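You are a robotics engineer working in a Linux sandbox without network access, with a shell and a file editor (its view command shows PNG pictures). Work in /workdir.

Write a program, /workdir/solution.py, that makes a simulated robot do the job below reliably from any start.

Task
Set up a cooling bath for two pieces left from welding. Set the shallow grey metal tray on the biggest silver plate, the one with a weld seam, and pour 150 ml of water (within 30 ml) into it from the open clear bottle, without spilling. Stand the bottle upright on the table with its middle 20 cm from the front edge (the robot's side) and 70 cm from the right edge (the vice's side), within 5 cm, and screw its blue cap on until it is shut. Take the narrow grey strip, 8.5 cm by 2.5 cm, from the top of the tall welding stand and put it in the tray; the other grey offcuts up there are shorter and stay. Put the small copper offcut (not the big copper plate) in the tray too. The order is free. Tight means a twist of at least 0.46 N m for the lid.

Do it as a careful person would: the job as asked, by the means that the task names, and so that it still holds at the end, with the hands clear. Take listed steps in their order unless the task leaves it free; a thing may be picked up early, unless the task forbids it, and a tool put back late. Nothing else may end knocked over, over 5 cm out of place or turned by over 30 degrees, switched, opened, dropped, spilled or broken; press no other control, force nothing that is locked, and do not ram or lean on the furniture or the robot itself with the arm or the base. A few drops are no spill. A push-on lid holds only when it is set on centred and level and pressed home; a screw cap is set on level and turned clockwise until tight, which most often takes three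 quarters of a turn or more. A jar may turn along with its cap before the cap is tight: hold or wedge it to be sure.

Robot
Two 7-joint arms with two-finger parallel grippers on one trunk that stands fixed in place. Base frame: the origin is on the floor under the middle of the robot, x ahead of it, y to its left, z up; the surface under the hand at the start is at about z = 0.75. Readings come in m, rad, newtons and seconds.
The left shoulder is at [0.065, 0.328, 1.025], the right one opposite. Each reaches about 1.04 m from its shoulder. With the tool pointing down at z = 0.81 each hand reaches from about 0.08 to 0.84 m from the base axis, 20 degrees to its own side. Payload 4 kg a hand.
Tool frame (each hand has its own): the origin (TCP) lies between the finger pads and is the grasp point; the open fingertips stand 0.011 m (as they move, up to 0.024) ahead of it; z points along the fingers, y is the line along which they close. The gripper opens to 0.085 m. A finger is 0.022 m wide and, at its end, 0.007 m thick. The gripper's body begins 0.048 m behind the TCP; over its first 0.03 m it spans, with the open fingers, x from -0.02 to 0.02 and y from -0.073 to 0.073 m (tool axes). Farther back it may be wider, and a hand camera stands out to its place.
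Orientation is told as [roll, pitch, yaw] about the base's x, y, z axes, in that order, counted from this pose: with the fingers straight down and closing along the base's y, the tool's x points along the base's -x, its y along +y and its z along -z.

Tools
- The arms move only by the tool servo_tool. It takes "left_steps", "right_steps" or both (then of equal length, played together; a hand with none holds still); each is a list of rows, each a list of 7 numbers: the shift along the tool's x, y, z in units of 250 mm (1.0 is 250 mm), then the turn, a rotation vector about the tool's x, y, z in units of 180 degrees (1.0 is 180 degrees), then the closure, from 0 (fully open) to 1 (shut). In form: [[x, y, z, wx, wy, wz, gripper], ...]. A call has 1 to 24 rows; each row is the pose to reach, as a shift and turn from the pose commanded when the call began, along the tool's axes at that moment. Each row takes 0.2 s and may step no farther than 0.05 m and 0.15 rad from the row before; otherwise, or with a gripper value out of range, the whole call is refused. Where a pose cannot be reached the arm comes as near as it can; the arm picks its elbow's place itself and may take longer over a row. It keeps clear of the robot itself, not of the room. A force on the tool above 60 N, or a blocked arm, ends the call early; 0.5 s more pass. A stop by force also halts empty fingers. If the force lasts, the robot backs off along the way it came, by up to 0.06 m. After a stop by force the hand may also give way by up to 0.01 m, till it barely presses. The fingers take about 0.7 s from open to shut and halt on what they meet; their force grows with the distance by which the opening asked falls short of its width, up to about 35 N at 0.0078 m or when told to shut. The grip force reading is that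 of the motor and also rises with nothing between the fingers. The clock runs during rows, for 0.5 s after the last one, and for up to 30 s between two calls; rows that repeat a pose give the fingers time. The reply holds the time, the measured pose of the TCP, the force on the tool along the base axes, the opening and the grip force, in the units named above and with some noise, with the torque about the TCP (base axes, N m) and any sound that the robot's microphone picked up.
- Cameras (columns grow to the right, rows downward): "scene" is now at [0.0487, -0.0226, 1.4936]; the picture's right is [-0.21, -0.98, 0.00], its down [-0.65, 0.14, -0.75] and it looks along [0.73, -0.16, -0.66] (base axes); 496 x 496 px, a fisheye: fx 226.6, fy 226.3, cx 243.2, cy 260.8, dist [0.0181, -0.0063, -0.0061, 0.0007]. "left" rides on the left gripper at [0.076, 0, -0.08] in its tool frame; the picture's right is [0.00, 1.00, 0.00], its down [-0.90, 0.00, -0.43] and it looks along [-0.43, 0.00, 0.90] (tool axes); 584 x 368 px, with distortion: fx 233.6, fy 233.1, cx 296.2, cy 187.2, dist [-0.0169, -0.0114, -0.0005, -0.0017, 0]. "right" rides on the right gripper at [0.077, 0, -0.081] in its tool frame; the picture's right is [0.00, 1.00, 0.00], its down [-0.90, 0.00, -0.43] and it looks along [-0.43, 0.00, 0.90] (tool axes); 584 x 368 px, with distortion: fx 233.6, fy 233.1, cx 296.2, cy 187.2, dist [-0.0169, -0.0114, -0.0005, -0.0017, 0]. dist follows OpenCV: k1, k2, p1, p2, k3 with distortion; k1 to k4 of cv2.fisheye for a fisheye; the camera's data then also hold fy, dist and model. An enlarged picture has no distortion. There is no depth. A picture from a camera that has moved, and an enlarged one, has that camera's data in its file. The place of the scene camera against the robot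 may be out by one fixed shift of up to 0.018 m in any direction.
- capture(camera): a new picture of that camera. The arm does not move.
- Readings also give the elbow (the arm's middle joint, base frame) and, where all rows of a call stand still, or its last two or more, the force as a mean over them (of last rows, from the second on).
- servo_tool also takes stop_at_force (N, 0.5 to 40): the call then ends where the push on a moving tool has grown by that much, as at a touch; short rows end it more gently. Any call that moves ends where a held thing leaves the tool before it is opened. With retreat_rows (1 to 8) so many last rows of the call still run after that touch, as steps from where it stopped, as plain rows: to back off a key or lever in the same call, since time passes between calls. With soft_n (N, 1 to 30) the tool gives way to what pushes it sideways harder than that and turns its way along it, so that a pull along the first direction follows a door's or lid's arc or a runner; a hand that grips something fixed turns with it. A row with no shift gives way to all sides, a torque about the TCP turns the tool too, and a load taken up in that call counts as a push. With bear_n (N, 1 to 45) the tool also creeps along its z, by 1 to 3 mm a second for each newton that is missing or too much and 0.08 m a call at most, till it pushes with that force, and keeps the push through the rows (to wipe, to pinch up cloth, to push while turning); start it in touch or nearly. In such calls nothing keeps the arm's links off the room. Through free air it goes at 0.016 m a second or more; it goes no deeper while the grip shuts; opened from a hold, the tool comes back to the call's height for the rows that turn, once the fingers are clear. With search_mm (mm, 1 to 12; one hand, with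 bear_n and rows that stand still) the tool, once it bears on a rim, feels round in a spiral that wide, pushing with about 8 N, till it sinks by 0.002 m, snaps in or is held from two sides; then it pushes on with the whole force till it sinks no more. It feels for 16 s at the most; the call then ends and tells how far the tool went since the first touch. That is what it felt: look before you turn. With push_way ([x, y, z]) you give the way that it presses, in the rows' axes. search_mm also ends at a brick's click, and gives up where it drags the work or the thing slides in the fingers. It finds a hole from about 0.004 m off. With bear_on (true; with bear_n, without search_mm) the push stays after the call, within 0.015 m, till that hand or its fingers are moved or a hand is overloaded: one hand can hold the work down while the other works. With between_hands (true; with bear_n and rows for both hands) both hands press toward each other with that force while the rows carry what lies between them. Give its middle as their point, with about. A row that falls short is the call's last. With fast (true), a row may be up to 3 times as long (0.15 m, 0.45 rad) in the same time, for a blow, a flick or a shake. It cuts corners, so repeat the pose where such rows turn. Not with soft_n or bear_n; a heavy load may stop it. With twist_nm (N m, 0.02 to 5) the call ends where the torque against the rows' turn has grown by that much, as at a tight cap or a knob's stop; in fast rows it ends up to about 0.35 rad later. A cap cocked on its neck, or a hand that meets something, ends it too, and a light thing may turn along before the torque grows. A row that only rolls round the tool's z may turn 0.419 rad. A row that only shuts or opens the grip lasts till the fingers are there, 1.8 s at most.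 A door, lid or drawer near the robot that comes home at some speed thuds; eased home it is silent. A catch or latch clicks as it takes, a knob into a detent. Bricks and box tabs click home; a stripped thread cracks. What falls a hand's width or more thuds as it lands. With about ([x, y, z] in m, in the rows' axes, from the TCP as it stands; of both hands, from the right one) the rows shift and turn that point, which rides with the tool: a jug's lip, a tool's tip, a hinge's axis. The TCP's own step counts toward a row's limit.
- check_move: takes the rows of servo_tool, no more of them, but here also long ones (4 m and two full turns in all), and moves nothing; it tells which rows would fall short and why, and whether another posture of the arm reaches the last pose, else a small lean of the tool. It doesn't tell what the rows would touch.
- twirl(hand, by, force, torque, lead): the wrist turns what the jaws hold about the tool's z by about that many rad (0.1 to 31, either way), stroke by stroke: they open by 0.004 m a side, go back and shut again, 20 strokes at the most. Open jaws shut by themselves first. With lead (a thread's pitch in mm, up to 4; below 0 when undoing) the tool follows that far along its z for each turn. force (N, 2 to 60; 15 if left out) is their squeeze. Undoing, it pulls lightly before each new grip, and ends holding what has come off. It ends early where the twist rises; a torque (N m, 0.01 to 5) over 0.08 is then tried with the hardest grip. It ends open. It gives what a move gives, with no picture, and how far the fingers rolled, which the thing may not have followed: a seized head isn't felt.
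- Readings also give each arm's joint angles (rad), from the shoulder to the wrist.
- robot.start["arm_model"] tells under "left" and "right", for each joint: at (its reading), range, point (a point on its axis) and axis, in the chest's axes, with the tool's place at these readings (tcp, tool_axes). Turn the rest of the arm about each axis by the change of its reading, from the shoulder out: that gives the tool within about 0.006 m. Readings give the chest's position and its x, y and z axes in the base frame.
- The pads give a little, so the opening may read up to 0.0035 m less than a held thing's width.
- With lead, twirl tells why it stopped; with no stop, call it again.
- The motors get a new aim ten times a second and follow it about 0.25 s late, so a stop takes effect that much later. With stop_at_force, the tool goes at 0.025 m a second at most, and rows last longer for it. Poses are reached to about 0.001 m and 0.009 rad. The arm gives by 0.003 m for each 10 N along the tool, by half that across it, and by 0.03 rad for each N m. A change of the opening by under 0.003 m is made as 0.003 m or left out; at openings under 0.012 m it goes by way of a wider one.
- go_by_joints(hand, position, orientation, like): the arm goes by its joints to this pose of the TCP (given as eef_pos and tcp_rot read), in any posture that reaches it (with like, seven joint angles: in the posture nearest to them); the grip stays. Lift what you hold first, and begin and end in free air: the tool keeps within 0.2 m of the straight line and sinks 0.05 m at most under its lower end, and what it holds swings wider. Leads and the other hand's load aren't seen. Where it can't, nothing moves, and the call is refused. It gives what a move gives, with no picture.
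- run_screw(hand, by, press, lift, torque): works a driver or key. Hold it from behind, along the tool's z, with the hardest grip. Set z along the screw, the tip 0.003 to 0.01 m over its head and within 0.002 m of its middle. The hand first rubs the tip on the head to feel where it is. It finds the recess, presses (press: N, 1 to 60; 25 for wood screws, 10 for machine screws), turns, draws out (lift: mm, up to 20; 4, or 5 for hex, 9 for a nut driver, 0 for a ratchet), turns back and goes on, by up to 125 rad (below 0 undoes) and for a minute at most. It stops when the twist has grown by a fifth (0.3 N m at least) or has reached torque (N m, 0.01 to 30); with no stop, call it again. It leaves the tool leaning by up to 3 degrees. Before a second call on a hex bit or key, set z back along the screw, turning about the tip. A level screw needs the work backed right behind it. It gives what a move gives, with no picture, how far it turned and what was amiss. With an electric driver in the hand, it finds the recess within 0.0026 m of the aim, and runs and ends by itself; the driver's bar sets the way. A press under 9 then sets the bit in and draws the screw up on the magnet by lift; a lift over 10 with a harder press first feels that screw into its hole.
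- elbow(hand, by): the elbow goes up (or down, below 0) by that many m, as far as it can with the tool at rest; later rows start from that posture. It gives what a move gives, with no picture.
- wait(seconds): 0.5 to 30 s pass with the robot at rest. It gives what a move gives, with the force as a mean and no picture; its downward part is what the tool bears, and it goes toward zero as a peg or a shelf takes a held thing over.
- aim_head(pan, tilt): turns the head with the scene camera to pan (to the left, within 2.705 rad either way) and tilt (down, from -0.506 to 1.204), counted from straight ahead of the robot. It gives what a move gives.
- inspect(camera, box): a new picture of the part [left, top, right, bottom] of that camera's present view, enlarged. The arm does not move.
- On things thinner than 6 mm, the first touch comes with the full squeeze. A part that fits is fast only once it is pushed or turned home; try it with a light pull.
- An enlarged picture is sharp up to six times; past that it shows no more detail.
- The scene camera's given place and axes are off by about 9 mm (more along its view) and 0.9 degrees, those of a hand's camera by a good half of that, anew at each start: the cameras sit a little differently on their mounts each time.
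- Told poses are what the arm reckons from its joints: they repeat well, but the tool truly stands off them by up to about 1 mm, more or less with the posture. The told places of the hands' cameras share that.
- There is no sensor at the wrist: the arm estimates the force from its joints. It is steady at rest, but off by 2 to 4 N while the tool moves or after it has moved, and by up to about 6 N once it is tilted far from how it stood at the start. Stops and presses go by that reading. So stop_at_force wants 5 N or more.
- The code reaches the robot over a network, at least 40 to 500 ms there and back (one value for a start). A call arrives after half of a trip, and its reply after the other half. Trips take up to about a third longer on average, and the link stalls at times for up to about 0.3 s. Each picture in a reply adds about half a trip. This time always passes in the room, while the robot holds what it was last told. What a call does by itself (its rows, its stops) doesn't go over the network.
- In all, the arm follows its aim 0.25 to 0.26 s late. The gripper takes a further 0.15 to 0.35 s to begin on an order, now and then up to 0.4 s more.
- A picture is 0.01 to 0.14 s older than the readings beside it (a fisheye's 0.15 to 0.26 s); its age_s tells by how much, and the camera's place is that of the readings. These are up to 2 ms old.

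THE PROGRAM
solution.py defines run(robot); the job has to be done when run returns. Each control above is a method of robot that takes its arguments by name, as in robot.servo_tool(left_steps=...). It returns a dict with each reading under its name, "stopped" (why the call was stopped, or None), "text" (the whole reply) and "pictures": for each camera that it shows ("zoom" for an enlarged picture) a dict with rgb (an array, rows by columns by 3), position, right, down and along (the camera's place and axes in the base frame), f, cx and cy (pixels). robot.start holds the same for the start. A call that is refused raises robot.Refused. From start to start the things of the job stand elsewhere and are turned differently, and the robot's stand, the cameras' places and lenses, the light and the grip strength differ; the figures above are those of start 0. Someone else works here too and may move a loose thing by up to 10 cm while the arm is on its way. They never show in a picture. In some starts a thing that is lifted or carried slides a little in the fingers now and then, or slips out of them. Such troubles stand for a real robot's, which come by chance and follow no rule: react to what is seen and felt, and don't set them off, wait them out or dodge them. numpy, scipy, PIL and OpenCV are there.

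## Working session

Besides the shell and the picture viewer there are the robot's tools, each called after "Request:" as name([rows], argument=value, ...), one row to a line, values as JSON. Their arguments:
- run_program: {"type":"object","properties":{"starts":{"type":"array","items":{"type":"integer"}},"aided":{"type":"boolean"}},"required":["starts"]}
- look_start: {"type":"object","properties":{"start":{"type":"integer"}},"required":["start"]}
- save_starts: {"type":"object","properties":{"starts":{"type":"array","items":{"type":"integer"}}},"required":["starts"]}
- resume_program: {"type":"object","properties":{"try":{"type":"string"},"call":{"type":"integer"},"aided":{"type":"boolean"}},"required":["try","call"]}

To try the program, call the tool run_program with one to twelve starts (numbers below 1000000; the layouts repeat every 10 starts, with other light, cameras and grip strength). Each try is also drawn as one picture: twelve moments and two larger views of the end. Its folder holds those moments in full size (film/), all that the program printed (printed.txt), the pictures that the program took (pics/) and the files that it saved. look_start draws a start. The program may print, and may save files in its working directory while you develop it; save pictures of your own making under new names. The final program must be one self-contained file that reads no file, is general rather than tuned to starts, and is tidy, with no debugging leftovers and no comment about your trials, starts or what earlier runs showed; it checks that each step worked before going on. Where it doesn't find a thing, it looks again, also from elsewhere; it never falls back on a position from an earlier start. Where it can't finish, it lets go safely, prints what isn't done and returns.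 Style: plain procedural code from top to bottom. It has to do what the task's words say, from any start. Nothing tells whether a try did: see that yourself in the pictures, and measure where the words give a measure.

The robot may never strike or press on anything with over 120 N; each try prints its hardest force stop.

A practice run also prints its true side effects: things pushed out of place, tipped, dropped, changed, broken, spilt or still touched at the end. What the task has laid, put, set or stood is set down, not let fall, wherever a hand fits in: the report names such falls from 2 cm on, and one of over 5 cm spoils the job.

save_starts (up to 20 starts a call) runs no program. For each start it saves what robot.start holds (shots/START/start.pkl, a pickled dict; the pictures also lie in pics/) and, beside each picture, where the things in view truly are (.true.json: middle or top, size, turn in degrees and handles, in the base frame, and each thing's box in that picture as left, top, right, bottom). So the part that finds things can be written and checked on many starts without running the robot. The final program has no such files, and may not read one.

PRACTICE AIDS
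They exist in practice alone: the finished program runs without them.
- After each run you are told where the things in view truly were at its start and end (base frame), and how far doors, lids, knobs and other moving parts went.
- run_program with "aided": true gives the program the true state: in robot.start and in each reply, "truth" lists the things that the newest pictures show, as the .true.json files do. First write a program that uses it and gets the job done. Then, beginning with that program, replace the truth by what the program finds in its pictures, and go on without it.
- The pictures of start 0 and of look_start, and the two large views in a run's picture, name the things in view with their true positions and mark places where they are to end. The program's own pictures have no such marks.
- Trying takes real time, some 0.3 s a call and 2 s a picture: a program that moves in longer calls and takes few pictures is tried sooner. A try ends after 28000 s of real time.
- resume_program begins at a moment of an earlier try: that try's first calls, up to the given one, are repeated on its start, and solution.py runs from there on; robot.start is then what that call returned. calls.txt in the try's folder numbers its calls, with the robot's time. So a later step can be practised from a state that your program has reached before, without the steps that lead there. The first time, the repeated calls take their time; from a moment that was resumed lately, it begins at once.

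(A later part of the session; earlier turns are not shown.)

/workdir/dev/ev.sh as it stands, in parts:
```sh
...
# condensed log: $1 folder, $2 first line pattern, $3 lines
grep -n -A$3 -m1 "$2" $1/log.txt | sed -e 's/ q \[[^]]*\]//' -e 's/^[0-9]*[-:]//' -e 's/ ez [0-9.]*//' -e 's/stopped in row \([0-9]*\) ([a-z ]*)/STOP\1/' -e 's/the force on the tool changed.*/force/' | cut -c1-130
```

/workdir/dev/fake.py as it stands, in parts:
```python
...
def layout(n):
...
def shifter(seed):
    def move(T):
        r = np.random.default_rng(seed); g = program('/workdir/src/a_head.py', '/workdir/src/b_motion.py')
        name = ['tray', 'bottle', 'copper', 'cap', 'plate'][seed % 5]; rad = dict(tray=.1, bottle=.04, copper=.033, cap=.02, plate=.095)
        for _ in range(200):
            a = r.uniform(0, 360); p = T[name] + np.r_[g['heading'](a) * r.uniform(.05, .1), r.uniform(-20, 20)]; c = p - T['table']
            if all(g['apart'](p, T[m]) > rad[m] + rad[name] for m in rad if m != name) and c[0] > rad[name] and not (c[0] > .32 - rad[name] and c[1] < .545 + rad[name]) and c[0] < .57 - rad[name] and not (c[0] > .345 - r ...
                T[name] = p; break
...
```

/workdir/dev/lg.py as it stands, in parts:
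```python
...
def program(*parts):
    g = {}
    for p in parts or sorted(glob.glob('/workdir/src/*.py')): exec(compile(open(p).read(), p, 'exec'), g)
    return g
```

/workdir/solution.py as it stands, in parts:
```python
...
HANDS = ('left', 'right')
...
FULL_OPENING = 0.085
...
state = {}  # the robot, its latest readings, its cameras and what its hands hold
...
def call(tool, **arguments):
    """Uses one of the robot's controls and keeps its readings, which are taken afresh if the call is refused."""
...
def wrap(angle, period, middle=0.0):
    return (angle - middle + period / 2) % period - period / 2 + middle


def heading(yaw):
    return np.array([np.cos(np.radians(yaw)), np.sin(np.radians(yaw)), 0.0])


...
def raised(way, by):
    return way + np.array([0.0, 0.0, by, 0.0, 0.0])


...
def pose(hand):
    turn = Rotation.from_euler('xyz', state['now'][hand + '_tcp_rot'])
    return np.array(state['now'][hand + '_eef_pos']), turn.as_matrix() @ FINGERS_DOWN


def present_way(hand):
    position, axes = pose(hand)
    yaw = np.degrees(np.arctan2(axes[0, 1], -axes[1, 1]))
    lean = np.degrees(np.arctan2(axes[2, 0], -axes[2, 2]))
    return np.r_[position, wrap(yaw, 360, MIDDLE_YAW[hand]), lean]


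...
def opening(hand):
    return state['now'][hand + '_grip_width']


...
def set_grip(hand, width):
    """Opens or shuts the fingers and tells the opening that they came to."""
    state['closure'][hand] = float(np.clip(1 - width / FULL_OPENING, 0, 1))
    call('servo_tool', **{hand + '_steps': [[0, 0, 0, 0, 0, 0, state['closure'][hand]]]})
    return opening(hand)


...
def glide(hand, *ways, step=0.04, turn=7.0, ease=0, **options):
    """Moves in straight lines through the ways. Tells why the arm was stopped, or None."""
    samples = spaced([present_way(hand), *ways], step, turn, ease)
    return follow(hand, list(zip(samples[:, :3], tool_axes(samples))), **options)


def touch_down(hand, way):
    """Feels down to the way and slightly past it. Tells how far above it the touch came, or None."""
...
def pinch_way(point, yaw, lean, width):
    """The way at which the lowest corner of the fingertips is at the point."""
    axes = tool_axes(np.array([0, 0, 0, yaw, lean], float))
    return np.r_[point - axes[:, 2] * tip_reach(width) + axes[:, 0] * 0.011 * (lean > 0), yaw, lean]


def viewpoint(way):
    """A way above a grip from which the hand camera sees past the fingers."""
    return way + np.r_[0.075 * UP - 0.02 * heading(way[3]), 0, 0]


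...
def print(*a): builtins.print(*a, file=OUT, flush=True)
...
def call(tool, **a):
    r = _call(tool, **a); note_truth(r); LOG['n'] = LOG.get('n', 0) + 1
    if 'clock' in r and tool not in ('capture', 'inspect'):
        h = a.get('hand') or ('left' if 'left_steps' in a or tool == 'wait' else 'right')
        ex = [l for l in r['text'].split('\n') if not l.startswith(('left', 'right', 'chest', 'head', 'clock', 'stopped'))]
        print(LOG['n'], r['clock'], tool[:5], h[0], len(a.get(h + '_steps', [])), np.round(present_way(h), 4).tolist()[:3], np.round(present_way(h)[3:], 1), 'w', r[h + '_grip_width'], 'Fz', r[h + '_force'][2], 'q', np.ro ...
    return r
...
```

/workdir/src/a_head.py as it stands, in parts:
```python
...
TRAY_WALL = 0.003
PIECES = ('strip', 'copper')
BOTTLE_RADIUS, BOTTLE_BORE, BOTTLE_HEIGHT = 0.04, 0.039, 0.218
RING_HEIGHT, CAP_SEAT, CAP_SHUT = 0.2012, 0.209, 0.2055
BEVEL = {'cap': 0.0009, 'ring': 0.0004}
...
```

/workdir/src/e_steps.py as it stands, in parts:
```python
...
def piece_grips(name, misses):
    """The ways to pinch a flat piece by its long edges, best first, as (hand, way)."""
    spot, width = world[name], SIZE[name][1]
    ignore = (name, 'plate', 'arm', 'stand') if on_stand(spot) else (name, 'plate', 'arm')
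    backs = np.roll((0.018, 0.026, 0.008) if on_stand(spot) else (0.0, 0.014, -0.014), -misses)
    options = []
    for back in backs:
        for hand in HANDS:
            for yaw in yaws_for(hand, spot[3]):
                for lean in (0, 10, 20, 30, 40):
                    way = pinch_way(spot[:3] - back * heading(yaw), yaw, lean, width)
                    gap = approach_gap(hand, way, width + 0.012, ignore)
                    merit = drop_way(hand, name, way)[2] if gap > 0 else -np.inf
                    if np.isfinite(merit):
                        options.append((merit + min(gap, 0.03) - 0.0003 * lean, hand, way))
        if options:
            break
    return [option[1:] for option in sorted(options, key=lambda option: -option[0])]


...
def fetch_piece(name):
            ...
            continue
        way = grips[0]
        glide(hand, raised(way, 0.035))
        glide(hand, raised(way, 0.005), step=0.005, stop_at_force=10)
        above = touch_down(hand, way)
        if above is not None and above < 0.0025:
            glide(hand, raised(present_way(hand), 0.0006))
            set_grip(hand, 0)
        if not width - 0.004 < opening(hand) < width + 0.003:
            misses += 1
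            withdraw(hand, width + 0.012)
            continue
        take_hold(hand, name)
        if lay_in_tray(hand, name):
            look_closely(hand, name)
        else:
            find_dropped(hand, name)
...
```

View /workdir/runs/021_start13/film.png

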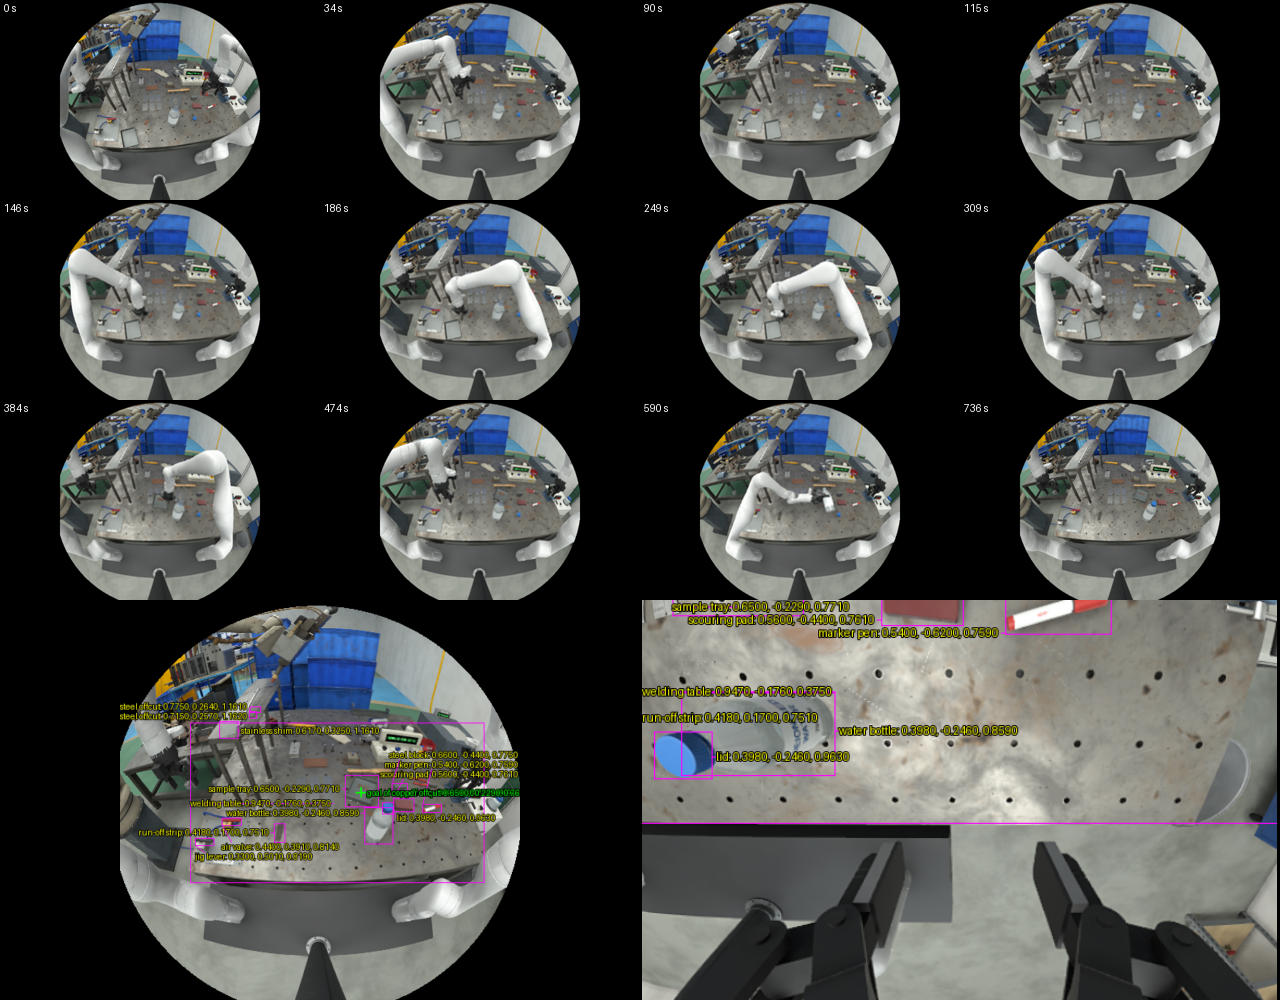

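```bash
cd /workdir && cat dev/test_repick.py; grep -l "search_table \['strip'\]" runs/*/log.txt runs/*/printed.txt 2>/dev/null; sed -n 40,66p runs/021_start13/calls.txt | cut -c1-150; for d in runs/019* runs/020* runs/021*; do echo -n "$d "; grep -B6 -A3 ">> lay_in_tray \['left', 'strip'\]" $d/log.txt | grep -E "touch_down|servo" | sed -e 's/ q \[[^]]*\]//' -e 's/ ez.*//' | awk '/touch_down/{printf "td %s ", $3; next} {printf "| z%s w%s F%s ", $8, $(NF-2), $NF}'; echo; done | cut -c1-250
```

```text
def run(robot):
    state.update({'robot': robot, 'now': dict(robot.start), 'closure': {'left': 0.55, 'right': 0.0}, 'plain view': {},
                  'load': {hand: np.zeros((0, 4)) for hand in HANDS},
                  'mount fix': {camera: np.zeros(6) for camera in (*HANDS, 'scene')}})
    def where():
        t = [t for t in call('capture', camera='left')['truth'] if t['name'] == 'run-off strip']
        print(state['now']['clock'], pose('left')[0], t[0]['centre'] if t else None)
        return np.r_[t[0]['centre'][:2], 0.753] if t else p
    p = np.array([0.401, 0.253, 0.753])
    glide('left', raised(present_way('left'), 0.05), raised(pinch_way(p, -54.0, 0, 0.026), 0.12))
    for h in (0.04,):
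        p = where()
        way = pinch_way(p, -54.0, 0, 0.026)
        glide('left', raised(way, h))
    glide('left', raised(way, 0.005), step=0.005, stop_at_force=10)
    print(touch_down('left', way, 0.012))
    glide('left', raised(present_way('left'), 0.0006))
    print(set_grip('left', 0))
    glide('left', raised(way, 0.04), step=0.01)
    way = pinch_way(np.array([0.395, 0.265, 0.753]), -80.0, 0, 0.026)
    glide('left', raised(way, 0.04), raised(way, 0.01), step=0.01)
    where()
    print(touch_down('left', way, 0.012))
    set_grip('left', 0.036)
    glide('left', raised(way, 0.15))
    where()
runs/021_start13/log.txt
40 105.3 s servo_tool
41 106.6 s servo_tool
42 108.9 s servo_tool
43 109.1 s inspect
44 111.2 s servo_tool
45 112.7 s servo_tool
46 115.0 s servo_tool
47 115.1 s inspect
48 115.4 s inspect
49 118.6 s servo_tool
50 118.8 s capture
51 119.0 s inspect
52 123.2 s servo_tool
53 123.4 s inspect
54 123.7 s inspect
55 125.0 s servo_tool
56 128.3 s servo_tool
57 128.5 s capture
58 128.7 s inspect
59 130.8 s servo_tool
60 132.7 s servo_tool
61 134.7 s servo_tool
62 135.6 s servo_tool
63 137.1 s servo_tool
64 139.0 s servo_tool
65 140.7 s servo_tool
66 140.9 s inspect
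runs/019_start40 td ['left'] | z1.184] w0.034 F0.7 td -0.0027 | z1.184] w0.034 F0.5 | z1.1847] w0.026 F1.3 | z1.2352] w0.026 F-1.0 
runs/019_start41 td ['left'] | z1.1859] w0.034 F0.9 td -0.0008 | z1.1859] w0.034 F1.0 | z1.1866] w0.026 F1.6 | z1.2365] w0.026 F0.4 
runs/019_start42 | z1.1921] w0.0344 F2.7 td ['left'] | z1.1849] w0.0344 F1.9 td -0.0018 | z1.1849] w0.0344 F1.7 | z1.1859] w0.0259 F2.4 | z1.2355] w0.0259 F1.7 
runs/019_start43 | z1.1921] w0.0339 F1.0 td ['left'] | z1.1856] w0.0339 F2.6 td -0.0011 | z1.1856] w0.0339 F2.6 | z1.1862] w0.0261 F3.7 | z1.2356] w0.0261 F-0.5 
runs/019_start44 | z1.1918] w0.0343 F-0.4 td ['left'] | z1.1852] w0.0343 F0.5 td -0.0015 | z1.1853] w0.0343 F1.1 | z1.186] w0.0261 F1.3 | z1.2358] w0.0261 F-2.3 
runs/019_start45 td ['left'] | z1.1857] w0.034 F1.9 td -0.001 | z1.1858] w0.034 F1.2 | z1.1862] w0.026 F1.0 | z1.2361] w0.026 F-0.6 
runs/019_start46 | z1.192] w0.0338 F2.0 td ['left'] | z1.186] w0.0338 F1.0 td -0.0007 | z1.186] w0.0338 F1.1 | z1.1867] w0.0256 F1.2 | z1.2361] w0.0259 F-0.7 
runs/019_start47 td ['left'] | z1.1853] w0.0345 F1.7 td -0.0014 | z1.1856] w0.0339 F0.9 | z1.1863] w0.0261 F1.6 | z1.2357] w0.0261 F-3.4 
runs/019_start48 | z1.1925] w0.0341 F0.4 td ['left'] | z1.1854] w0.0341 F0.8 td -0.0013 | z1.1854] w0.0341 F0.6 | z1.1861] w0.026 F2.2 | z1.2359] w0.026 F-1.2 
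runs/019_start49 | z1.192] w0.0343 F-2.0 td ['left'] | z1.1851] w0.0343 F-0.6 td -0.0016 | z1.1862] w0.0343 F-1.3 | z1.1862] w0.0259 F-1.2 | z1.2357] w0.0259 F-2.9 
runs/020_start10 | z1.1922] w0.0337 F1.9 td ['left'] | z1.1856] w0.0337 F2.5 td -0.0011 | z1.1856] w0.0337 F1.9 | z1.1862] w0.026 F1.7 | z1.2359] w0.026 F0.0 
runs/020_start11 td ['left'] | z1.1853] w0.0344 F0.7 td -0.0014 | z1.1853] w0.0344 F0.7 | z1.1861] w0.026 F2.4 | z1.2358] w0.026 F-1.0 
runs/020_start12 td ['left'] | z1.1848] w0.034 F0.9 td -0.0019 | z1.1848] w0.034 F0.9 | z1.186] w0.026 F2.1 | z1.2358] w0.026 F-1.8 
runs/020_start13 | z1.1917] w0.0335 F1.5 td ['left'] | z1.186] w0.0335 F2.1 td -0.0007 | z1.186] w0.0335 F2.0 | z1.1876] w0.025 F3.2 | z1.1919] w0.0 F0.8 
runs/020_start14 | z1.192] w0.0344 F0.5 td ['left'] | z1.1853] w0.0344 F0.7 td -0.0014 | z1.1853] w0.0344 F0.3 | z1.1859] w0.026 F1.4 | z1.2357] w0.026 F-1.4 
runs/020_start15 | z1.1923] w0.0346 F1.2 td ['left'] | z1.1858] w0.0346 F2.3 td -0.0009 | z1.1858] w0.0346 F1.1 | z1.1865] w0.0258 F1.2 | z1.2363] w0.0258 F-1.9 
runs/020_start16 td ['left'] | z1.1854] w0.0344 F2.2 td -0.0013 | z1.1854] w0.0344 F2.5 | z1.1863] w0.026 F2.0 | z1.2365] w0.026 F-1.0 
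runs/020_start17 td ['left'] | z1.1854] w0.0343 F1.8 td -0.0013 | z1.1856] w0.0343 F0.8 | z1.1863] w0.026 F1.5 | z1.2353] w0.026 F-2.0 
runs/020_start18 | z1.192] w0.0336 F1.6 td ['left'] | z1.185] w0.0336 F2.2 td -0.0017 | z1.185] w0.0336 F2.1 | z1.1858] w0.026 F2.1 | z1.2361] w0.026 F-0.6 
runs/020_start19 | z1.1925] w0.0336 F0.9 td ['left'] | z1.1853] w0.0336 F1.1 td -0.0014 | z1.1853] w0.0336 F0.8 | z1.1858] w0.026 F1.8 | z1.2176] w0.0 F1.0 | z1.1917] w0.034 F0.8 td ['left'] | z1.1851] w0.034 F0.3 td -0.0016 | z1.1851] w0.034 F0.4 | 
runs/021_start13 | z1.192] w0.0335 F1.9 td ['left'] | z1.1862] w0.0335 F2.5 td -0.0005 | z1.1862] w0.0335 F2.4 | z1.1869] w0.0261 F2.6 | z1.2364] w0.0261 F0.3 
```

```bash
cd /workdir && cat > dev/test_pinch.py <<'E'


def run(robot):
    state.update({'robot': robot, 'now': dict(robot.start), 'closure': {'left': 0.55, 'right': 0.0}, 'plain view': {},
                  'load': {hand: np.zeros((0, 4)) for hand in HANDS},
                  'mount fix': {camera: np.zeros(6) for camera in (*HANDS, 'scene')}})
    H = 'left'
    last = [np.array([0.415, 0.147, 0.75, -6.0])]
    def where():
        t = [t for t in call('capture', camera=H)['truth'] if t['name'] == 'run-off strip']
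        if t: last[0] = np.r_[t[0]['centre'][:2], 0.75, wrap(t[0]['yaw'] + 90, 180)]
        return last[0]
    def rd(): return 'z%.1f w%.1f F%.1f g%.0f' % ((pose(H)[0][2] - way[2]) * 1000, opening(H) * 1000, state['now'][H + '_force'][2], state['now'][H + '_grasp_force'])
    for lean, widths, bear, open_by in VARIANTS:
        s = where()
        way = pinch_way(s[:3], s[3], lean, 0.026)
        set_grip(H, 0.026 + open_by)
        glide(H, raised(way, 0.02))
        glide(H, raised(way, 0.005), step=0.005, stop_at_force=10)
        touch_down(H, way); out = [rd()]
        if bear == 0: glide(H, raised(present_way(H), 0.0006)); out.append(rd())
        for w in widths:
            if bear > 0:
                c = state['closure'][H] = 1 - w / FULL_OPENING
                call('servo_tool', left_steps=[[0, 0, 0, 0, 0, 0, c]] * 6, bear_n=bear)
            else: set_grip(H, w)
            out.append(rd())
        if opening(H) > 0.02:
            here = present_way(H)
            glide(H, raised(here, 0.012), step=0.004, ease=2); out.append('UP ' + rd())
            if opening(H) > 0.02:
                t = [t for t in call('capture', camera=H)['truth'] if t['name'] == 'run-off strip']
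                out.append(str(t and (t[0]['centre'][2], t[0]['tilt'])))
                touch_down(H, way)
        set_grip(H, 0.038)
        glide(H, viewpoint(way))
        print(lean, widths, bear, open_by, ' | '.join(out))
E
cat > /tmp/var.py <<'E'

VARIANTS = [(0,[0],0,.012),(20,[0],0,.012),(20,[0],0,.008),(10,[0],0,.012),(30,[0],0,.012),(0,[.023],0,.012),(0,[.023,0],0,.012),(0,[0],-1,.012),(0,[0],6,.012),(0,[.021],6,.012),(20,[.023],0,.012),(20,[.022,0],0,.012),(20,[0],6,.012),(0,[0],0,.006)]
E
cat src/*.py dev/test_pinch.py /tmp/var.py > solution.py
```

```text
(no output)
```

Request:
resume_program(try="021_start13", call=58, aided=true)

```text
start 13: the program ran to its end; ended at 334 s after 153 calls; force stops 0; side effects: run off strip was dropped, not set down; run-off strip was let fall 40 cm into its place; picture: runs/022_start13/film.png
truly, at the start (base frame, m): sample tray middle [0.284, 0.214, 0.765], turned -165.0 degrees; welded sample plate middle [0.649, -0.229, 0.753], turned 155.0 degrees; water bottle middle [0.408, -0.153, 0.859], turned 16.0 degrees; welding table middle [0.947, -0.176, 0.375], turned -90.0 degrees; run-off strip middle [0.622, 0.247, 1.161], turned -90.0 degrees; copper offcut middle [0.428, 0.072, 0.752], turned 59.0 degrees; stainless shim middle [0.617, 0.325, 1.161], turned -76.0 degrees; air valve middle [0.44, 0.391, 0.814], turned to 0.0 degrees (shut 0.0, open 90.0); steel offcut middle [0.715, 0.257, 1.162], turned -86.0 degrees; jig lever middle [0.33, 0.501, 0.819], turned to 0.0 degrees (shut 0.0, open 90.0); lid middle [0.42, -0.37, 0.758], turned -90.0 degrees; steel offcut middle [0.775, 0.264, 1.161], turned -88.0 degrees; scouring pad middle [0.56, -0.44, 0.761]
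truly, at the end (base frame, m): sample tray middle [0.284, 0.214, 0.765], turned -165.0 degrees; welded sample plate middle [0.649, -0.229, 0.753], turned 155.0 degrees; water bottle middle [0.408, -0.153, 0.859], turned 16.0 degrees; welding table middle [0.947, -0.176, 0.375], turned -90.0 degrees; run-off strip middle [0.417, 0.15, 0.751], turned 83.0 degrees; copper offcut middle [0.43, 0.09, 0.752], turned 59.0 degrees; 3 mm test coupon middle [0.6, 0.085, 0.751], turned -89.0 degrees; air valve middle [0.44, 0.391, 0.814], turned to 0.0 degrees (shut 0.0, open 90.0); 3 mm test coupon middle [0.6, 0.015, 0.751], turned -93.0 degrees; 3 mm test coupon middle [0.6, -0.055, 0.751], turned -88.0 degrees; 1.5 mm test coupon middle [0.715, 0.085, 0.751], turned -92.0 degrees; 1.5 mm test coupon middle [0.715, 0.015, 0.751], turned -87.0 degrees; jig lever middle [0.33, 0.501, 0.819], turned to 0.0 degrees (shut 0.0, open 90.0); lid middle [0.42, -0.37, 0.758], turned -90.0 degrees; scouring pad middle [0.56, -0.44, 0.761]; 1.5 mm test coupon middle [0.715, -0.055, 0.751], turned -91.0 degrees
truly, parts that move: air valve turns from 0 (shut) to 90 (open) degrees: 0 at the start, 0 to 0 on the way, 0 at the end; jig lever turns from 0 (shut) to 90 (open) degrees: 0 at the start, 0 to 0 on the way, 0 at the end; vice screw handle turns from 0 (shut) to 2448 (open) degrees: 0 at the start, 0 to 0 on the way, 0 at the end; vice jaw slides from 0 (shut) to 34 (open) mm: 0 at the start, 0 to 0 on the way, 0 at the end
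0 [0] 0 0.012 z-1.2 w37.8 F2.5 g0 | z-1.1 w37.8 F1.6 g0 | z1.9 w0.0 F6.2 g35
20 [0] 0 0.012 z-1.1 w37.8 F1.3 g0 | z-1.1 w37.8 F1.3 g0 | z-0.1 w26.1 F3.1 g44 | UP z11.8 w26.1 F1.4 g45 | (0.763, 0)
20 [0] 0 0.008 z-0.7 w33.9 F1.6 g0 | z-0.8 w33.9 F1.6 g0 | z-0.1 w26.1 F1.0 g45 | UP z11.6 w26.1 F0.6 g45 | (0.763, 1)
10 [0] 0 0.012 z-1.3 w37.8 F2.4 g0 | z-1.3 w37.8 F2.3 g0 | z-0.1 w26.1 F2.5 g45 | UP z11.2 w26.1 F1.2 g44 | (0.762, 0)
30 [0] 0 0.012 z-1.4 w37.8 F2.4 g0 | z-1.4 w37.8 F2.3 g0 | z-0.2 w26.1 F4.0 g45 | UP z10.9 w26.1 F0.8 g45 | (0.762, 0)
0 [0.023] 0 0.012 z-1.2 w38.2 F1.9 g0 | z-1.2 w38.2 F1.4 g0 | z1.5 w23.0 F5.5 g0 | UP z11.5 w23.0 F0.3 g0 | (0.751, 0)
0 [0.023, 0] 0 0.012 z-1.3 w38.2 F1.5 g1 | z-1.3 w38.2 F0.8 g0 | z1.5 w23.0 F5.1 g0 | z1.7 w0.0 F6.0 g35
0 [0] -1 0.012 z-1.2 w37.8 F1.3 g0 | z1.6 w0.0 F7.4 g35
0 [0] 6 0.012 z-1.1 w37.8 F2.5 g0 | z1.7 w0.0 F6.7 g34
0 [0.021] 6 0.012 z2.5 w37.8 F1.8 g0 | z3.9 w20.7 F5.8 g0 | UP z13.0 w20.7 F0.0 g0 | (0.751, 0)
20 [0.023] 0 0.012 z2.5 w37.8 F2.2 g0 | z3.0 w37.8 F0.7 g0 | z3.9 w23.0 F3.3 g0 | UP z15.1 w23.0 F1.4 g0 | (0.751, 0)
20 [0.022, 0] 0 0.012 z2.7 w37.8 F1.0 g0 | z3.0 w37.8 F0.4 g0 | z3.8 w21.8 F2.7 g0 | z3.6 w0.0 F2.5 g35
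20 [0] 6 0.012 z-1.0 w37.8 F1.4 g0 | z-0.3 w26.1 F6.3 g45 | UP z9.6 w26.1 F0.6 g45 | (0.761, 0)
0 [0] 0 0.006 z-0.5 w32.4 F1.4 g0 | z-0.5 w32.4 F0.8 g0 | z2.0 w0.0 F5.4 g35
```

```bash
cd /workdir && cat > dev/test_pinch.py <<'E'


def run(robot):
    state.update({'robot': robot, 'now': dict(robot.start), 'closure': {'left': 0.6, 'right': 0.0}, 'plain view': {},
                  'load': {hand: np.zeros((0, 4)) for hand in HANDS},
                  'mount fix': {camera: np.zeros(6) for camera in (*HANDS, 'scene')}})
    H = 'left'; rng = np.random.default_rng(1)
    last = [HOME.copy()]
    def where():
        t = [t for t in call('capture', camera=H)['truth'] if t['name'] == 'run-off strip']
        if t: last[0] = np.r_[t[0]['centre'][:2], HOME[2], wrap(t[0]['yaw'] + 90, 180)]
        return last[0]
    def rd(): return 'z%.1f w%.1f F%.0f' % ((pose(H)[0][2] - way[2]) * 1000, opening(H) * 1000, state['now'][H + '_force'][2])
    for lean, widths, up in VARIANTS:
        s = where(); dy, dyaw = rng.uniform(-.0015, .0015), rng.uniform(-1.5, 1.5)
        way = pinch_way(s[:3] - BACK * heading(s[3]) + dy * heading(s[3] + 90), s[3] + dyaw, lean, 0.026)
        glide(H, raised(way, 0.02))
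        glide(H, raised(way, 0.005), step=0.005, stop_at_force=10)
        touch_down(H, way); out = [rd()]
        if up: glide(H, raised(present_way(H), up))
        for w in widths:
            set_grip(H, w)
            out.append(rd() + ' g%.0f' % state['now'][H + '_grasp_force'])
        if opening(H) > 0.0245:
            home = pinch_way(HOME[:3] - BACK * heading(HOME[3]), HOME[3], lean, 0.026)
            glide(H, raised(present_way(H), 0.005), raised(home, 0.005), step=0.004, ease=2); out.append('UP ' + rd())
            if opening(H) > 0.02: touch_down(H, home)
        set_grip(H, 0.034)
        glide(H, raised(way, 0.04))
        print(lean, widths, up, ' | '.join(out))
E
cat > /tmp/var.py <<'E'

HOME = np.array([0.622, 0.247, 1.16, 0.0]); BACK = 0.018
VARIANTS = [(20,[0],.0006),(20,[.022],.0006),(30,[0],.0006),(20,[0],0)] * 10
E
cat src/*.py dev/test_pinch.py /tmp/var.py > solution.py
```

```text
(no output)
```

Request:
resume_program(try="021_start13", call=36, aided=true)

```text
start 13: the program ran to its end; ended at 599 s after 390 calls; force stops 0; side effects: none; picture: runs/023_start13/film.png
truly, at the start (base frame, m): sample tray middle [0.284, 0.214, 0.765], turned -165.0 degrees; welded sample plate middle [0.649, -0.229, 0.753], turned 155.0 degrees; water bottle middle [0.408, -0.153, 0.859], turned 16.0 degrees; welding table middle [0.947, -0.176, 0.375], turned -90.0 degrees; run-off strip middle [0.622, 0.247, 1.161], turned -90.0 degrees; copper offcut middle [0.428, 0.072, 0.752], turned 59.0 degrees; stainless shim middle [0.617, 0.325, 1.161], turned -76.0 degrees; air valve middle [0.44, 0.391, 0.814], turned to 0.0 degrees (shut 0.0, open 90.0); steel offcut middle [0.715, 0.257, 1.162], turned -86.0 degrees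; jig lever middle [0.33, 0.501, 0.819], turned to 0.0 degrees (shut 0.0, open 90.0); lid middle [0.42, -0.37, 0.758], turned -90.0 degrees; steel offcut middle [0.775, 0.264, 1.161], turned -88.0 degrees; scouring pad middle [0.56, -0.44, 0.761]
truly, at the end (base frame, m): sample tray middle [0.284, 0.214, 0.765], turned -165.0 degrees; welded sample plate middle [0.649, -0.229, 0.753], turned 155.0 degrees; water bottle middle [0.408, -0.153, 0.859], turned 16.0 degrees; welding table middle [0.947, -0.176, 0.375], turned -90.0 degrees; run-off strip middle [0.622, 0.246, 1.161], turned -92.0 degrees; copper offcut middle [0.428, 0.072, 0.752], turned 59.0 degrees; stainless shim middle [0.617, 0.325, 1.161], turned -76.0 degrees; steel offcut middle [0.715, 0.257, 1.162], turned -86.0 degrees; steel offcut middle [0.775, 0.264, 1.161], turned -88.0 degrees; steel offcut middle [0.857, 0.278, 1.161], turned -87.0 degrees; steel offcut middle [0.859, 0.252, 1.161], turned -92.0 degrees; lid middle [0.42, -0.37, 0.758], turned -90.0 degrees; scouring pad middle [0.56, -0.44, 0.761]; marker pen middle [0.54, -0.62, 0.759], turned -75.0 degrees; steel block middle [0.66, -0.44, 0.775], turned -85.0 degrees
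truly, parts that move: air valve turns from 0 (shut) to 90 (open) degrees: 0 at the start, 0 to 0 on the way, 0 at the end; jig lever turns from 0 (shut) to 90 (open) degrees: 0 at the start, 0 to 0 on the way, 0 at the end; vice screw handle turns from 0 (shut) to 2448 (open) degrees: 0 at the start, 0 to 0 on the way, 0 at the end; vice jaw slides from 0 (shut) to 34 (open) mm: 0 at the start, 0 to 0 on the way, 0 at the end
 w34.3 F2 | z0.1 w26.1 F3 g45 | UP z3.5 w26.1 F1
20 [0] 0.0006 z-0.6 w34.3 F1 | z0.2 w26.1 F1 g45 | UP z4.4 w26.1 F0
20 [0.022] 0.0006 z-0.7 w34.3 F2 | z0.5 w25.7 F2 g11 | UP z4.9 w25.7 F1
30 [0] 0.0006 z-0.6 w33.5 F2 | z0.2 w26.1 F2 g45 | UP z5.0 w26.1 F1
20 [0] 0 z-0.5 w34.3 F2 | z0.2 w26.1 F4 g45 | UP z4.5 w26.1 F0
20 [0] 0.0006 z-0.8 w33.9 F2 | z0.3 w26.1 F4 g45 | UP z4.8 w26.1 F2
20 [0.022] 0.0006 z-0.5 w34.3 F1 | z0.1 w26.1 F1 g12 | UP z5.4 w26.1 F-1
30 [0] 0.0006 z-0.7 w33.9 F1 | z0.1 w26.1 F2 g45 | UP z4.3 w26.1 F2
20 [0] 0 z-0.6 w34.3 F2 | z0.1 w26.1 F2 g45 | UP z4.3 w26.1 F0
20 [0] 0.0006 z-0.6 w34.3 F2 | z0.2 w26.1 F2 g45 | UP z4.9 w26.1 F1
20 [0.022] 0.0006 z-0.6 w34.3 F0 | z0.1 w26.1 F1 g11 | UP z4.6 w26.1 F-0
30 [0] 0.0006 z-0.6 w33.9 F0 | z0.2 w26.1 F0 g44 | UP z4.2 w26.1 F-0
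20 [0] 0 z-0.6 w34.3 F2 | z0.1 w26.1 F2 g45 | UP z4.6 w26.1 F0
20 [0] 0.0006 z-0.4 w34.3 F2 | z0.1 w26.1 F3 g44 | UP z5.0 w26.1 F-0
20 [0.022] 0.0006 z-0.4 w34.3 F1 | z0.1 w26.1 F1 g12 | UP z4.8 w26.1 F-1
30 [0] 0.0006 z-0.4 w33.9 F1 | z0.2 w26.1 F2 g45 | UP z4.0 w26.1 F-1
20 [0] 0 z-0.6 w34.3 F2 | z0.3 w26.1 F2 g42 | UP z4.4 w26.1 F1
20 [0] 0.0006 z-0.7 w34.3 F2 | z0.2 w26.1 F4 g45 | UP z4.8 w26.1 F1
20 [0.022] 0.0006 z-0.6 w33.9 F0 | z0.3 w26.1 F2 g13 | UP z4.9 w26.1 F-1
30 [0] 0.0006 z-0.5 w33.5 F0 | z0.2 w26.1 F1 g44 | UP z4.7 w26.1 F-1
20 [0] 0 z-0.6 w34.3 F2 | z0.3 w26.1 F3 g45 | UP z3.4 w26.1 F0
20 [0] 0.0006 z-0.8 w34.3 F0 | z0.3 w26.1 F1 g45 | UP z4.1 w26.1 F-0
20 [0.022] 0.0006 z-0.6 w34.3 F1 | z0.5 w25.7 F2 g11 | UP z4.6 w25.7 F2
30 [0] 0.0006 z-0.6 w33.5 F2 | z0.1 w26.1 F2 g44 | UP z4.8 w26.1 F0
20 [0] 0 z-0.7 w34.3 F1 | z0.1 w26.1 F2 g45 | UP z4.4 w26.1 F1
20 [0] 0.0006 z-0.7 w34.3 F1 | z0.6 w25.7 F0 g45 | UP z4.5 w25.7 F0
20 [0.022] 0.0006 z-0.6 w33.9 F1 | z-0.0 w26.1 F3 g13 | UP z5.6 w26.1 F0
30 [0] 0.0006 z-0.5 w33.9 F1 | z0.1 w26.1 F1 g45 | UP z4.4 w26.1 F0
20 [0] 0 z-0.5 w34.3 F1 | z0.2 w26.1 F3 g44 | UP z4.1 w26.1 F1
20 [0] 0.0006 z-0.6 w34.3 F2 | z-0.0 w26.1 F3 g45 | UP z4.5 w26.1 F1
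20 [0.022] 0.0006 z-0.3 w33.9 F2 | z0.1 w26.1 F1 g12 | UP z4.9 w26.1 F1
30 [0] 0.0006 z-0.4 w33.9 F3 | z0.3 w26.1 F3 g45 | UP z5.0 w26.1 F0
20 [0] 0 z-0.8 w33.9 F1 | z0.1 w26.1 F3 g45 | UP z5.0 w26.1 F0
20 [0] 0.0006 z-0.5 w34.3 F1 | z0.2 w26.1 F2 g45 | UP z4.1 w26.1 F0
20 [0.022] 0.0006 z-0.7 w34.3 F2 | z0.6 w25.4 F2 g10 | UP z3.8 w25.7 F0
30 [0] 0.0006 z-0.8 w34.3 F2 | z0.2 w26.1 F2 g45 | UP z4.5 w26.1 F0
20 [0] 0 z-0.8 w34.3 F0 | z-0.0 w26.1 F3 g45 | UP z4.5 w26.1 F1
```

```bash
cd /workdir && for d in runs/01[6-9]* runs/020* runs/021*; do echo -n "${d#runs/} "; sed -n "/>> fetch_piece \['copper'\]/,/>> move_tray/p" $d/log.txt | sed -e 's/ q \[[^]]*\]//' -e 's/ ez [0-9.]*//' | python -c "
import sys,re
L=sys.stdin.read().split('\n'); out=[]
for i,l in enumerate(L):
    if l.startswith('<< touch_down'):
        rows=[m for m in (re.match(r'\d+ \S+ servo (\w) (\d+) \[.*, (\S+)\] \[\s*(\S+)\s+(\S+)\s*\] w (\S+) Fz (\S+)(.*)',x) for x in L[i+1:i+9]) if m]
        if rows and float(rows[0][6])>.03 and rows[0][2]=='1' and len(rows)>2 and rows[1][2]=='1': out.append('lean%s dz%.1f w%s>%s'%(round(float(rows[1][5])),(float(rows[1][3])-float(rows[0][3]))*1000,rows[1][6],rows[2][6]))
    if 'left the tool' in l: out.append('LEFT')
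print(' | '.join(out))"; done
```

```text
016_start20 lean0 dz1.4 w0.0259>0.0259
016_start21 lean0 dz1.1 w0.0261>0.0261
016_start22 lean30 dz0.8 w0.026>0.026
016_start23 lean0 dz1.5 w0.0261>0.0261
017_start23 
018_start30 
018_start31 
018_start32 
018_start33 
018_start34 
018_start35 
018_start36 
018_start37 
018_start38 
018_start39 
019_start40 lean0 dz-0.3 w0.026>0.026
019_start41 lean0 dz1.3 w0.026>0.026
019_start42 lean30 dz0.9 w0.0>0.0381 | lean0 dz1.1 w0.0259>0.0259
019_start43 lean0 dz1.1 w0.0261>0.0261
019_start44 lean0 dz1.2 w0.0261>0.0261
019_start45 lean0 dz0.9 w0.026>0.026
019_start46 lean0 dz1.2 w0.0259>0.0259
019_start47 lean0 dz1.2 w0.0>0.038 | lean0 dz1.2 w0.0261>0.0261
019_start48 lean30 dz0.8 w0.026>0.026
019_start49 lean0 dz0.9 w0.0259>0.0259
020_start10 lean0 dz1.1 w0.026>0.026
020_start11 lean0 dz0.9 w0.026>0.026
020_start12 lean30 dz1.3 w0.026>0.026 | LEFT | lean0 dz1.2 w0.026>0.026
020_start13 lean0 dz1.1 w0.0261>0.0261
020_start14 lean0 dz1.1 w0.026>0.026
020_start15 lean0 dz1.3 w0.0258>0.0258
020_start16 lean0 dz1.0 w0.026>0.026
020_start17 lean0 dz1.0 w0.026>0.026
020_start18 lean30 dz1.2 w0.026>0.026
020_start19 lean0 dz1.2 w0.026>0.026 | LEFT
021_start13 lean0 dz1.3 w0.0261>0.0261sed: can't read runs/017_start23/log.txt: No such file or directory
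```

```bash
cd /workdir && python - <<'E'
s=open('src/a_head.py').read()
s=s.replace("PIECES = ('strip', 'copper')\n","PIECES = ('strip', 'copper')\nPINCH_LEANS = {'strip': (30, 20, 40, 10), 'copper': (0, 10, 20, 30, 40)}  # upright fingers ride over the thin strip\n")
open('src/a_head.py','w').write(s)
s=open('src/e_steps.py').read()
s=s.replace("for lean in (0, 10, 20, 30, 40):","for rank, lean in enumerate(PINCH_LEANS[name]):")
s=s.replace("min(gap, 0.03) - 0.0003 * lean","min(gap, 0.03) - 0.003 * rank")
s=s.replace("if not width - 0.004 < opening(hand) < width + 0.003:","if not width - 0.0007 - 0.0005 * misses < opening(hand) < width + 0.003:")
open('src/e_steps.py','w').write(s)
E
cat > dev/vmap.py <<'E'
import sys; sys.path.insert(0,'/workdir/dev')
from fake import *
def job(a):
    n,x=a
    g=program(); T=layout(n); W=g['world']; W.update({k:v.copy() for k,v in T.items()})
    out=[]
    for y in np.arange(.95,1.36,.04):
        ok=0
        for yaw in (0,30,60,90,120,150):
            W['strip']=np.r_[g['on_table'](x,y),yaw]
            ok+=bool(g['piece_grips']('strip',0))
        out.append('T' if g['lies_over'](W['strip'],'tray') else str(ok))
    return '%.2f '%x+' '.join(out)
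if __name__=='__main__':
    from multiprocessing import Pool
    for n in map(int,sys.argv[1:]):
        T=layout(n); print(n,{k:np.round(v-T['table'],2)[[0,1,3]].tolist() for k,v in T.items() if k!='table'})
        with Pool(2) as p: print('\n'.join(p.map(job,[(n,x) for x in np.arange(.45,.02,-.04)])))
E
export OMP_NUM_THREADS=1; time python dev/vmap.py 3 0; python - <<'E'
import sys; sys.path.insert(0,'/workdir/dev')
from fake import *
for n in range(10):
    g=program(); T=layout(n); W=g['world']; W.update(T)
    G=g['piece_grips']('strip',0)
    print(n,{k:np.round(v-T['table'],2)[[0,1,3]].tolist() for k,v in T.items() if k in('tray','bottle','copper')},[(h,w[3],w[4]) for h,w in G[:3]])
E
```

```text
3 {'tray': [0.08, 1.16, -165.0], 'plate': [0.45, 0.72, 155.0], 'bottle': [0.21, 0.8, 16.0], 'strip': [0.42, 1.2, 0.0], 'copper': [0.23, 1.02, 149.0], 'cap': [0.22, 0.58, -90.0]}
0.45 6 6 6 4 3 2 0 0 0 0 0
0.41 6 6 6 6 3 2 0 0 0 0 0
0.37 6 6 6 6 4 2 0 0 0 0 0
0.33 6 6 6 6 6 6 3 1 0 0 0
0.29 6 6 6 6 6 6 6 2 0 0 0
0.25 6 6 5 6 6 6 6 4 1 0 0
0.21 6 5 6 6 6 6 6 4 1 0 0
0.17 6 6 6 6 4 0 2 2 1 0 0
0.13 6 6 6 6 T T T T 1 0 0
0.09 6 6 6 4 T T T T 1 0 0
0.05 6 6 6 4 T T T 2 4 0 0
0 {'tray': [0.17, 0.91, -153.0], 'plate': [0.34, 0.66, -111.0], 'bottle': [0.16, 0.71, 102.0], 'strip': [0.42, 1.2, 0.0], 'copper': [0.03, 0.85, 69.0], 'cap': [0.22, 0.58, -90.0]}
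0.45 6 6 6 5 3 2 0 0 0 0 0
0.41 6 6 6 6 3 2 0 0 0 0 0
0.37 6 6 6 6 5 2 0 0 0 0 0
0.33 6 6 6 6 6 5 3 1 0 0 0
0.29 6 6 6 6 6 6 6 2 0 0 0
0.25 1 3 6 6 6 6 6 4 1 0 0
0.21 T T 5 6 6 6 6 4 1 0 0
0.17 T 1 6 6 6 6 6 4 1 0 0
0.13 T 3 6 6 6 6 5 4 1 0 0
0.09 1 6 6 6 6 6 6 5 1 0 0
0.05 6 6 6 6 6 6 6 6 3 0 0
0 {'tray': [0.17, 0.91, -153.0], 'bottle': [0.16, 0.71, 102.0], 'copper': [0.03, 0.85, 69.0]} [('left', np.float64(0.0), np.float64(30.0)), ('left', np.float64(0.0), np.float64(20.0)), ('left', np.float64(0.0), np.float64(40.0))]
1 {'tray': [0.08, 0.98, 64.0], 'bottle': [0.14, 0.69, -127.0], 'copper': [0.03, 0.83, 78.0]} [('left', np.float64(0.0), np.float64(30.0)), ('left', np.float64(0.0), np.float64(20.0)), ('left', np.float64(0.0), np.float64(40.0))]
2 {'tray': [0.17, 1.12, 2.0], 'bottle': [0.14, 0.88, 4.0], 'copper': [0.12, 0.78, 56.0]} [('left', np.float64(0.0), np.float64(30.0)), ('left', np.float64(0.0), np.float64(20.0)), ('left', np.float64(0.0), np.float64(40.0))]
3 {'tray': [0.08, 1.16, -165.0], 'bottle': [0.21, 0.8, 16.0], 'copper': [0.23, 1.02, 149.0]} [('left', np.float64(0.0), np.float64(30.0)), ('left', np.float64(0.0), np.float64(20.0)), ('left', np.float64(0.0), np.float64(40.0))]
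4 {'tray': [0.07, 1.03, 52.0], 'bottle': [0.04, 0.83, 21.0], 'copper': [0.16, 0.58, 99.0]} [('left', np.float64(0.0), np.float64(30.0)), ('left', np.float64(0.0), np.float64(20.0)), ('left', np.float64(0.0), np.float64(40.0))]
5 {'tray': [0.09, 1.03, 152.0], 'bottle': [0.26, 0.85, -99.0], 'copper': [0.03, 0.8, 114.0]} [('left', np.float64(0.0), np.float64(30.0)), ('left', np.float64(0.0), np.float64(20.0)), ('left', np.float64(0.0), np.float64(40.0))]
6 {'tray': [0.22, 1.13, 17.0], 'bottle': [0.25, 0.83, 168.0], 'copper': [0.06, 0.74, -88.0]} [('left', np.float64(0.0), np.float64(30.0)), ('left', np.float64(0.0), np.float64(20.0)), ('left', np.float64(0.0), np.float64(40.0))]
7 {'tray': [0.14, 1.15, -31.0], 'bottle': [0.19, 0.88, -8.0], 'copper': [0.03, 0.66, 36.0]} [('left', np.float64(0.0), np.float64(30.0)), ('left', np.float64(0.0), np.float64(20.0)), ('left', np.float64(0.0), np.float64(40.0))]
8 {'tray': [0.12, 1.03, 126.0], 'bottle': [0.06, 0.78, -24.0], 'copper': [0.03, 0.68, -52.0]} [('left', np.float64(0.0), np.float64(30.0)), ('left', np.float64(0.0), np.float64(20.0)), ('left', np.float64(0.0), np.float64(40.0))]
9 {'tray': [0.09, 1.07, 133.0], 'bottle': [0.2, 0.88, -56.0], 'copper': [0.06, 0.76, 0.0]} [('left', np.float64(0.0), np.float64(30.0)), ('left', np.float64(0.0), np.float64(20.0)), ('left', np.float64(0.0), np.float64(40.0))]
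real	0m40.340s
user	1m13.174s
sys	0m0.239s
```

```bash
cd /workdir && ls runs | head -30; python dev/slides.py runs/016* runs/019* runs/020* runs/021* 2>&1 | cut -c1-420
```

```text
002_start0
003_start0
004_start0
005_start0
006_start0
007_start1
008_start1
009_start0
009_start2
009_start3
010_start10
010_start11
010_start12
010_start13
010_start14
010_start15
010_start16
010_start17
010_start18
010_start19
011_start12
012_start12
013_start12
014_start12
015_start12
016_start20
016_start21
016_start22
016_start23
017_start23
016_start20 42 strip[8,1,29,0] 68 copper[1,0,22,0] 90 tray[3,-63,20,1] 120 bottle[-8,0,5,1] 124 ->[-8,1,5,4] 126 ->[-8,1,6,1] 207 cap[0,0,18,0]
016_start21 42 strip[7,-1,30,0] 66 copper[0,0,22,0] 90 tray[2,64,20,1] 120 bottle[-9,0,4,0] 205 cap[2,-1,19,1]
016_start22 42 strip[6,-1,29,0] 67 copper[-9,0,23,0] 92 tray[-2,-63,20,0] 125 bottle[-8,0,2,0]
016_start23 42 strip[8,0,30,0] 44 ->[8,0,30,3] 50 ->[8,0,29,0] 67 copper[2,0,22,0] 87 tray[1,-63,21,1] 91 ->[1,-63,24,2] 118 bottle[-8,0,5,0] 199 cap[2,0,18,0]
019_start40 41 strip[9,-1,28,0] 50 ->[8,2,29,0] 67 copper[2,-3,21,1] 69 ->[-1,-2,21,0] 89 tray[0,-63,20,1] 115 bottle[-9,-2,4,0] 184 ->[14,-1,-1,0] 196 cap[-1,0,18,0]
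019_start41 41 strip[7,-1,30,0] 66 copper[-1,1,22,0] 89 tray[1,64,20,0] 118 bottle[-10,1,2,0] 165 ->[-11,0,-1,1] 201 cap[1,0,18,0]
019_start42 42 strip[6,0,28,0] 46 ->[5,0,31,6] 50 ->[6,0,29,0] 90 copper[14,0,22,0] 115 tray[0,-63,20,1] 145 bottle[-8,0,4,0] 174 ->[-25,0,5,0] 204 ->[-8,0,3,0] 309 ->[-12,0,3,1] 313 ->[-15,0,3,0] 318 ->[-9,-1,4,0] 359 cap[0,0,18,0]
019_start43 42 strip[7,1,30,0] 67 copper[0,0,22,1] 87 tray[2,-64,20,1] 115 bottle[-9,0,3,0] 223 cap[2,-1,19,0]
019_start44 42 strip[8,0,29,0] 70 copper[0,0,22,0] 91 tray[2,64,19,1] 119 bottle[-9,0,3,0] 203 cap[1,0,18,0]
019_start45 41 strip[6,-1,29,0] 67 copper[-1,0,21,0] 88 tray[0,-64,20,1] 116 bottle[-9,0,3,0] 197 cap[0,0,19,0]
019_start46 42 strip[6,-1,30,1] 67 copper[-2,0,22,0] 93 tray[0,78,21,1] 121 bottle[-8,1,3,0] 203 cap[-1,1,19,0]
019_start47 41 strip[6,-1,29,0] 86 copper[12,1,22,0] 107 tray[1,-65,19,0] 136 bottle[-9,1,3,0] 205 ->[14,1,-1,0] 218 cap[-1,0,19,1]
019_start48 42 strip[7,0,29,0] 70 copper[-6,0,24,0] 91 tray[0,-63,19,1] 124 bottle[-8,0,3,0] 192 ->[14,-1,-1,0] 205 cap[-1,0,19,0]
019_start49 42 strip[6,0,28,0] 66 copper[1,0,22,0] 89 tray[0,64,19,1] 117 bottle[-8,0,4,0] 200 cap[1,0,19,1]
020_start10 42 strip[6,0,29,0] 44 ->[6,1,31,5] 50 ->[6,0,30,1] 67 copper[0,0,22,0] 89 tray[0,-63,20,1] 91 ->[0,-63,23,1] 118 bottle[-14,0,5,0] 142 ->[-17,0,5,1] 163 ->[-22,0,5,3] 187 ->[-14,0,4,0] 226 cap[-2,0,19,0]
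020_start11 41 strip[5,0,29,0] 66 copper[0,0,22,0] 89 tray[1,63,19,0] 118 bottle[-13,0,4,0] 200 cap[-2,0,18,0]
020_start12 41 strip[6,1,29,0] 46 ->[5,-1,31,4] 50 ->[6,0,29,0] 66 copper[-9,0,23,0] 69 copper LOST 93 copper[-1,0,21,1] 114 tray[-1,-64,18,0] 143 bottle[-14,0,3,0] 208 ->[-19,0,2,1] 227 cap[-1,-1,18,0]
020_start13 218 copper[2,1,22,0] 257 tray[1,-63,20,1] 653 bottle[-14,1,5,0] 719 ->[14,1,1,0] 732 cap[2,0,18,0]
020_start14 42 strip[8,1,29,0] 69 copper[1,0,22,0] 91 tray[0,64,21,1] 119 bottle[-14,0,5,1] 147 ->[-17,-1,2,1] 171 ->[-14,0,4,0] 176 ->[-20,0,4,2] 198 ->[-15,0,5,0] 240 ->[-17,-1,4,1] 258 cap[-1,0,19,0]
020_start15 42 strip[8,-1,30,0] 66 copper[1,1,22,0] 89 tray[-2,63,19,1] 91 ->[-1,63,25,1] 118 bottle[-14,-1,4,1] 199 cap[-1,0,19,1] 200 ->[-2,0,14,0]
020_start16 41 strip[6,0,29,0] 67 copper[-3,1,22,0] 110 tray[3,79,21,1] 138 bottle[-14,1,3,0] 219 cap[-2,0,18,1]
020_start17 41 strip[3,0,31,0] 68 copper[-1,2,22,0] 89 tray[1,-64,19,0] 116 bottle[-14,2,4,0] 189 ->[13,2,-1,0] 202 cap[-2,0,19,0]
020_start18 42 strip[7,-1,29,0] 67 copper[-11,0,22,0] 88 tray[3,-64,20,1] 121 bottle[-14,0,4,1] 204 cap[1,0,18,1]
020_start19 60 strip[7,-1,30,0] 62 ->[7,0,30,4] 68 ->[8,0,30,0] 85 copper[-1,0,21,0] 87 copper LOST 106 tray[1,64,19,0] 108 ->[1,63,27,1] 136 bottle[-14,0,3,0] 138 ->[-18,0,3,1] 146 ->[-21,0,3,1] 154 ->[-13,0,2,0] 236 cap[2,0,19,0]
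021_start13 42 strip[7,0,31,0] 44 strip LOST 45 strip FREE [0.415,0.147,0.751] 207 copper[0,0,22,0] 228 tray[2,-63,19,1] 231 ->[2,-63,23,1] 322 bottle[-14,0,5,1] 381 ->[-14,0,2,0] 388 ->[14,0,1,0] 401 cap[1,0,19,0]
```

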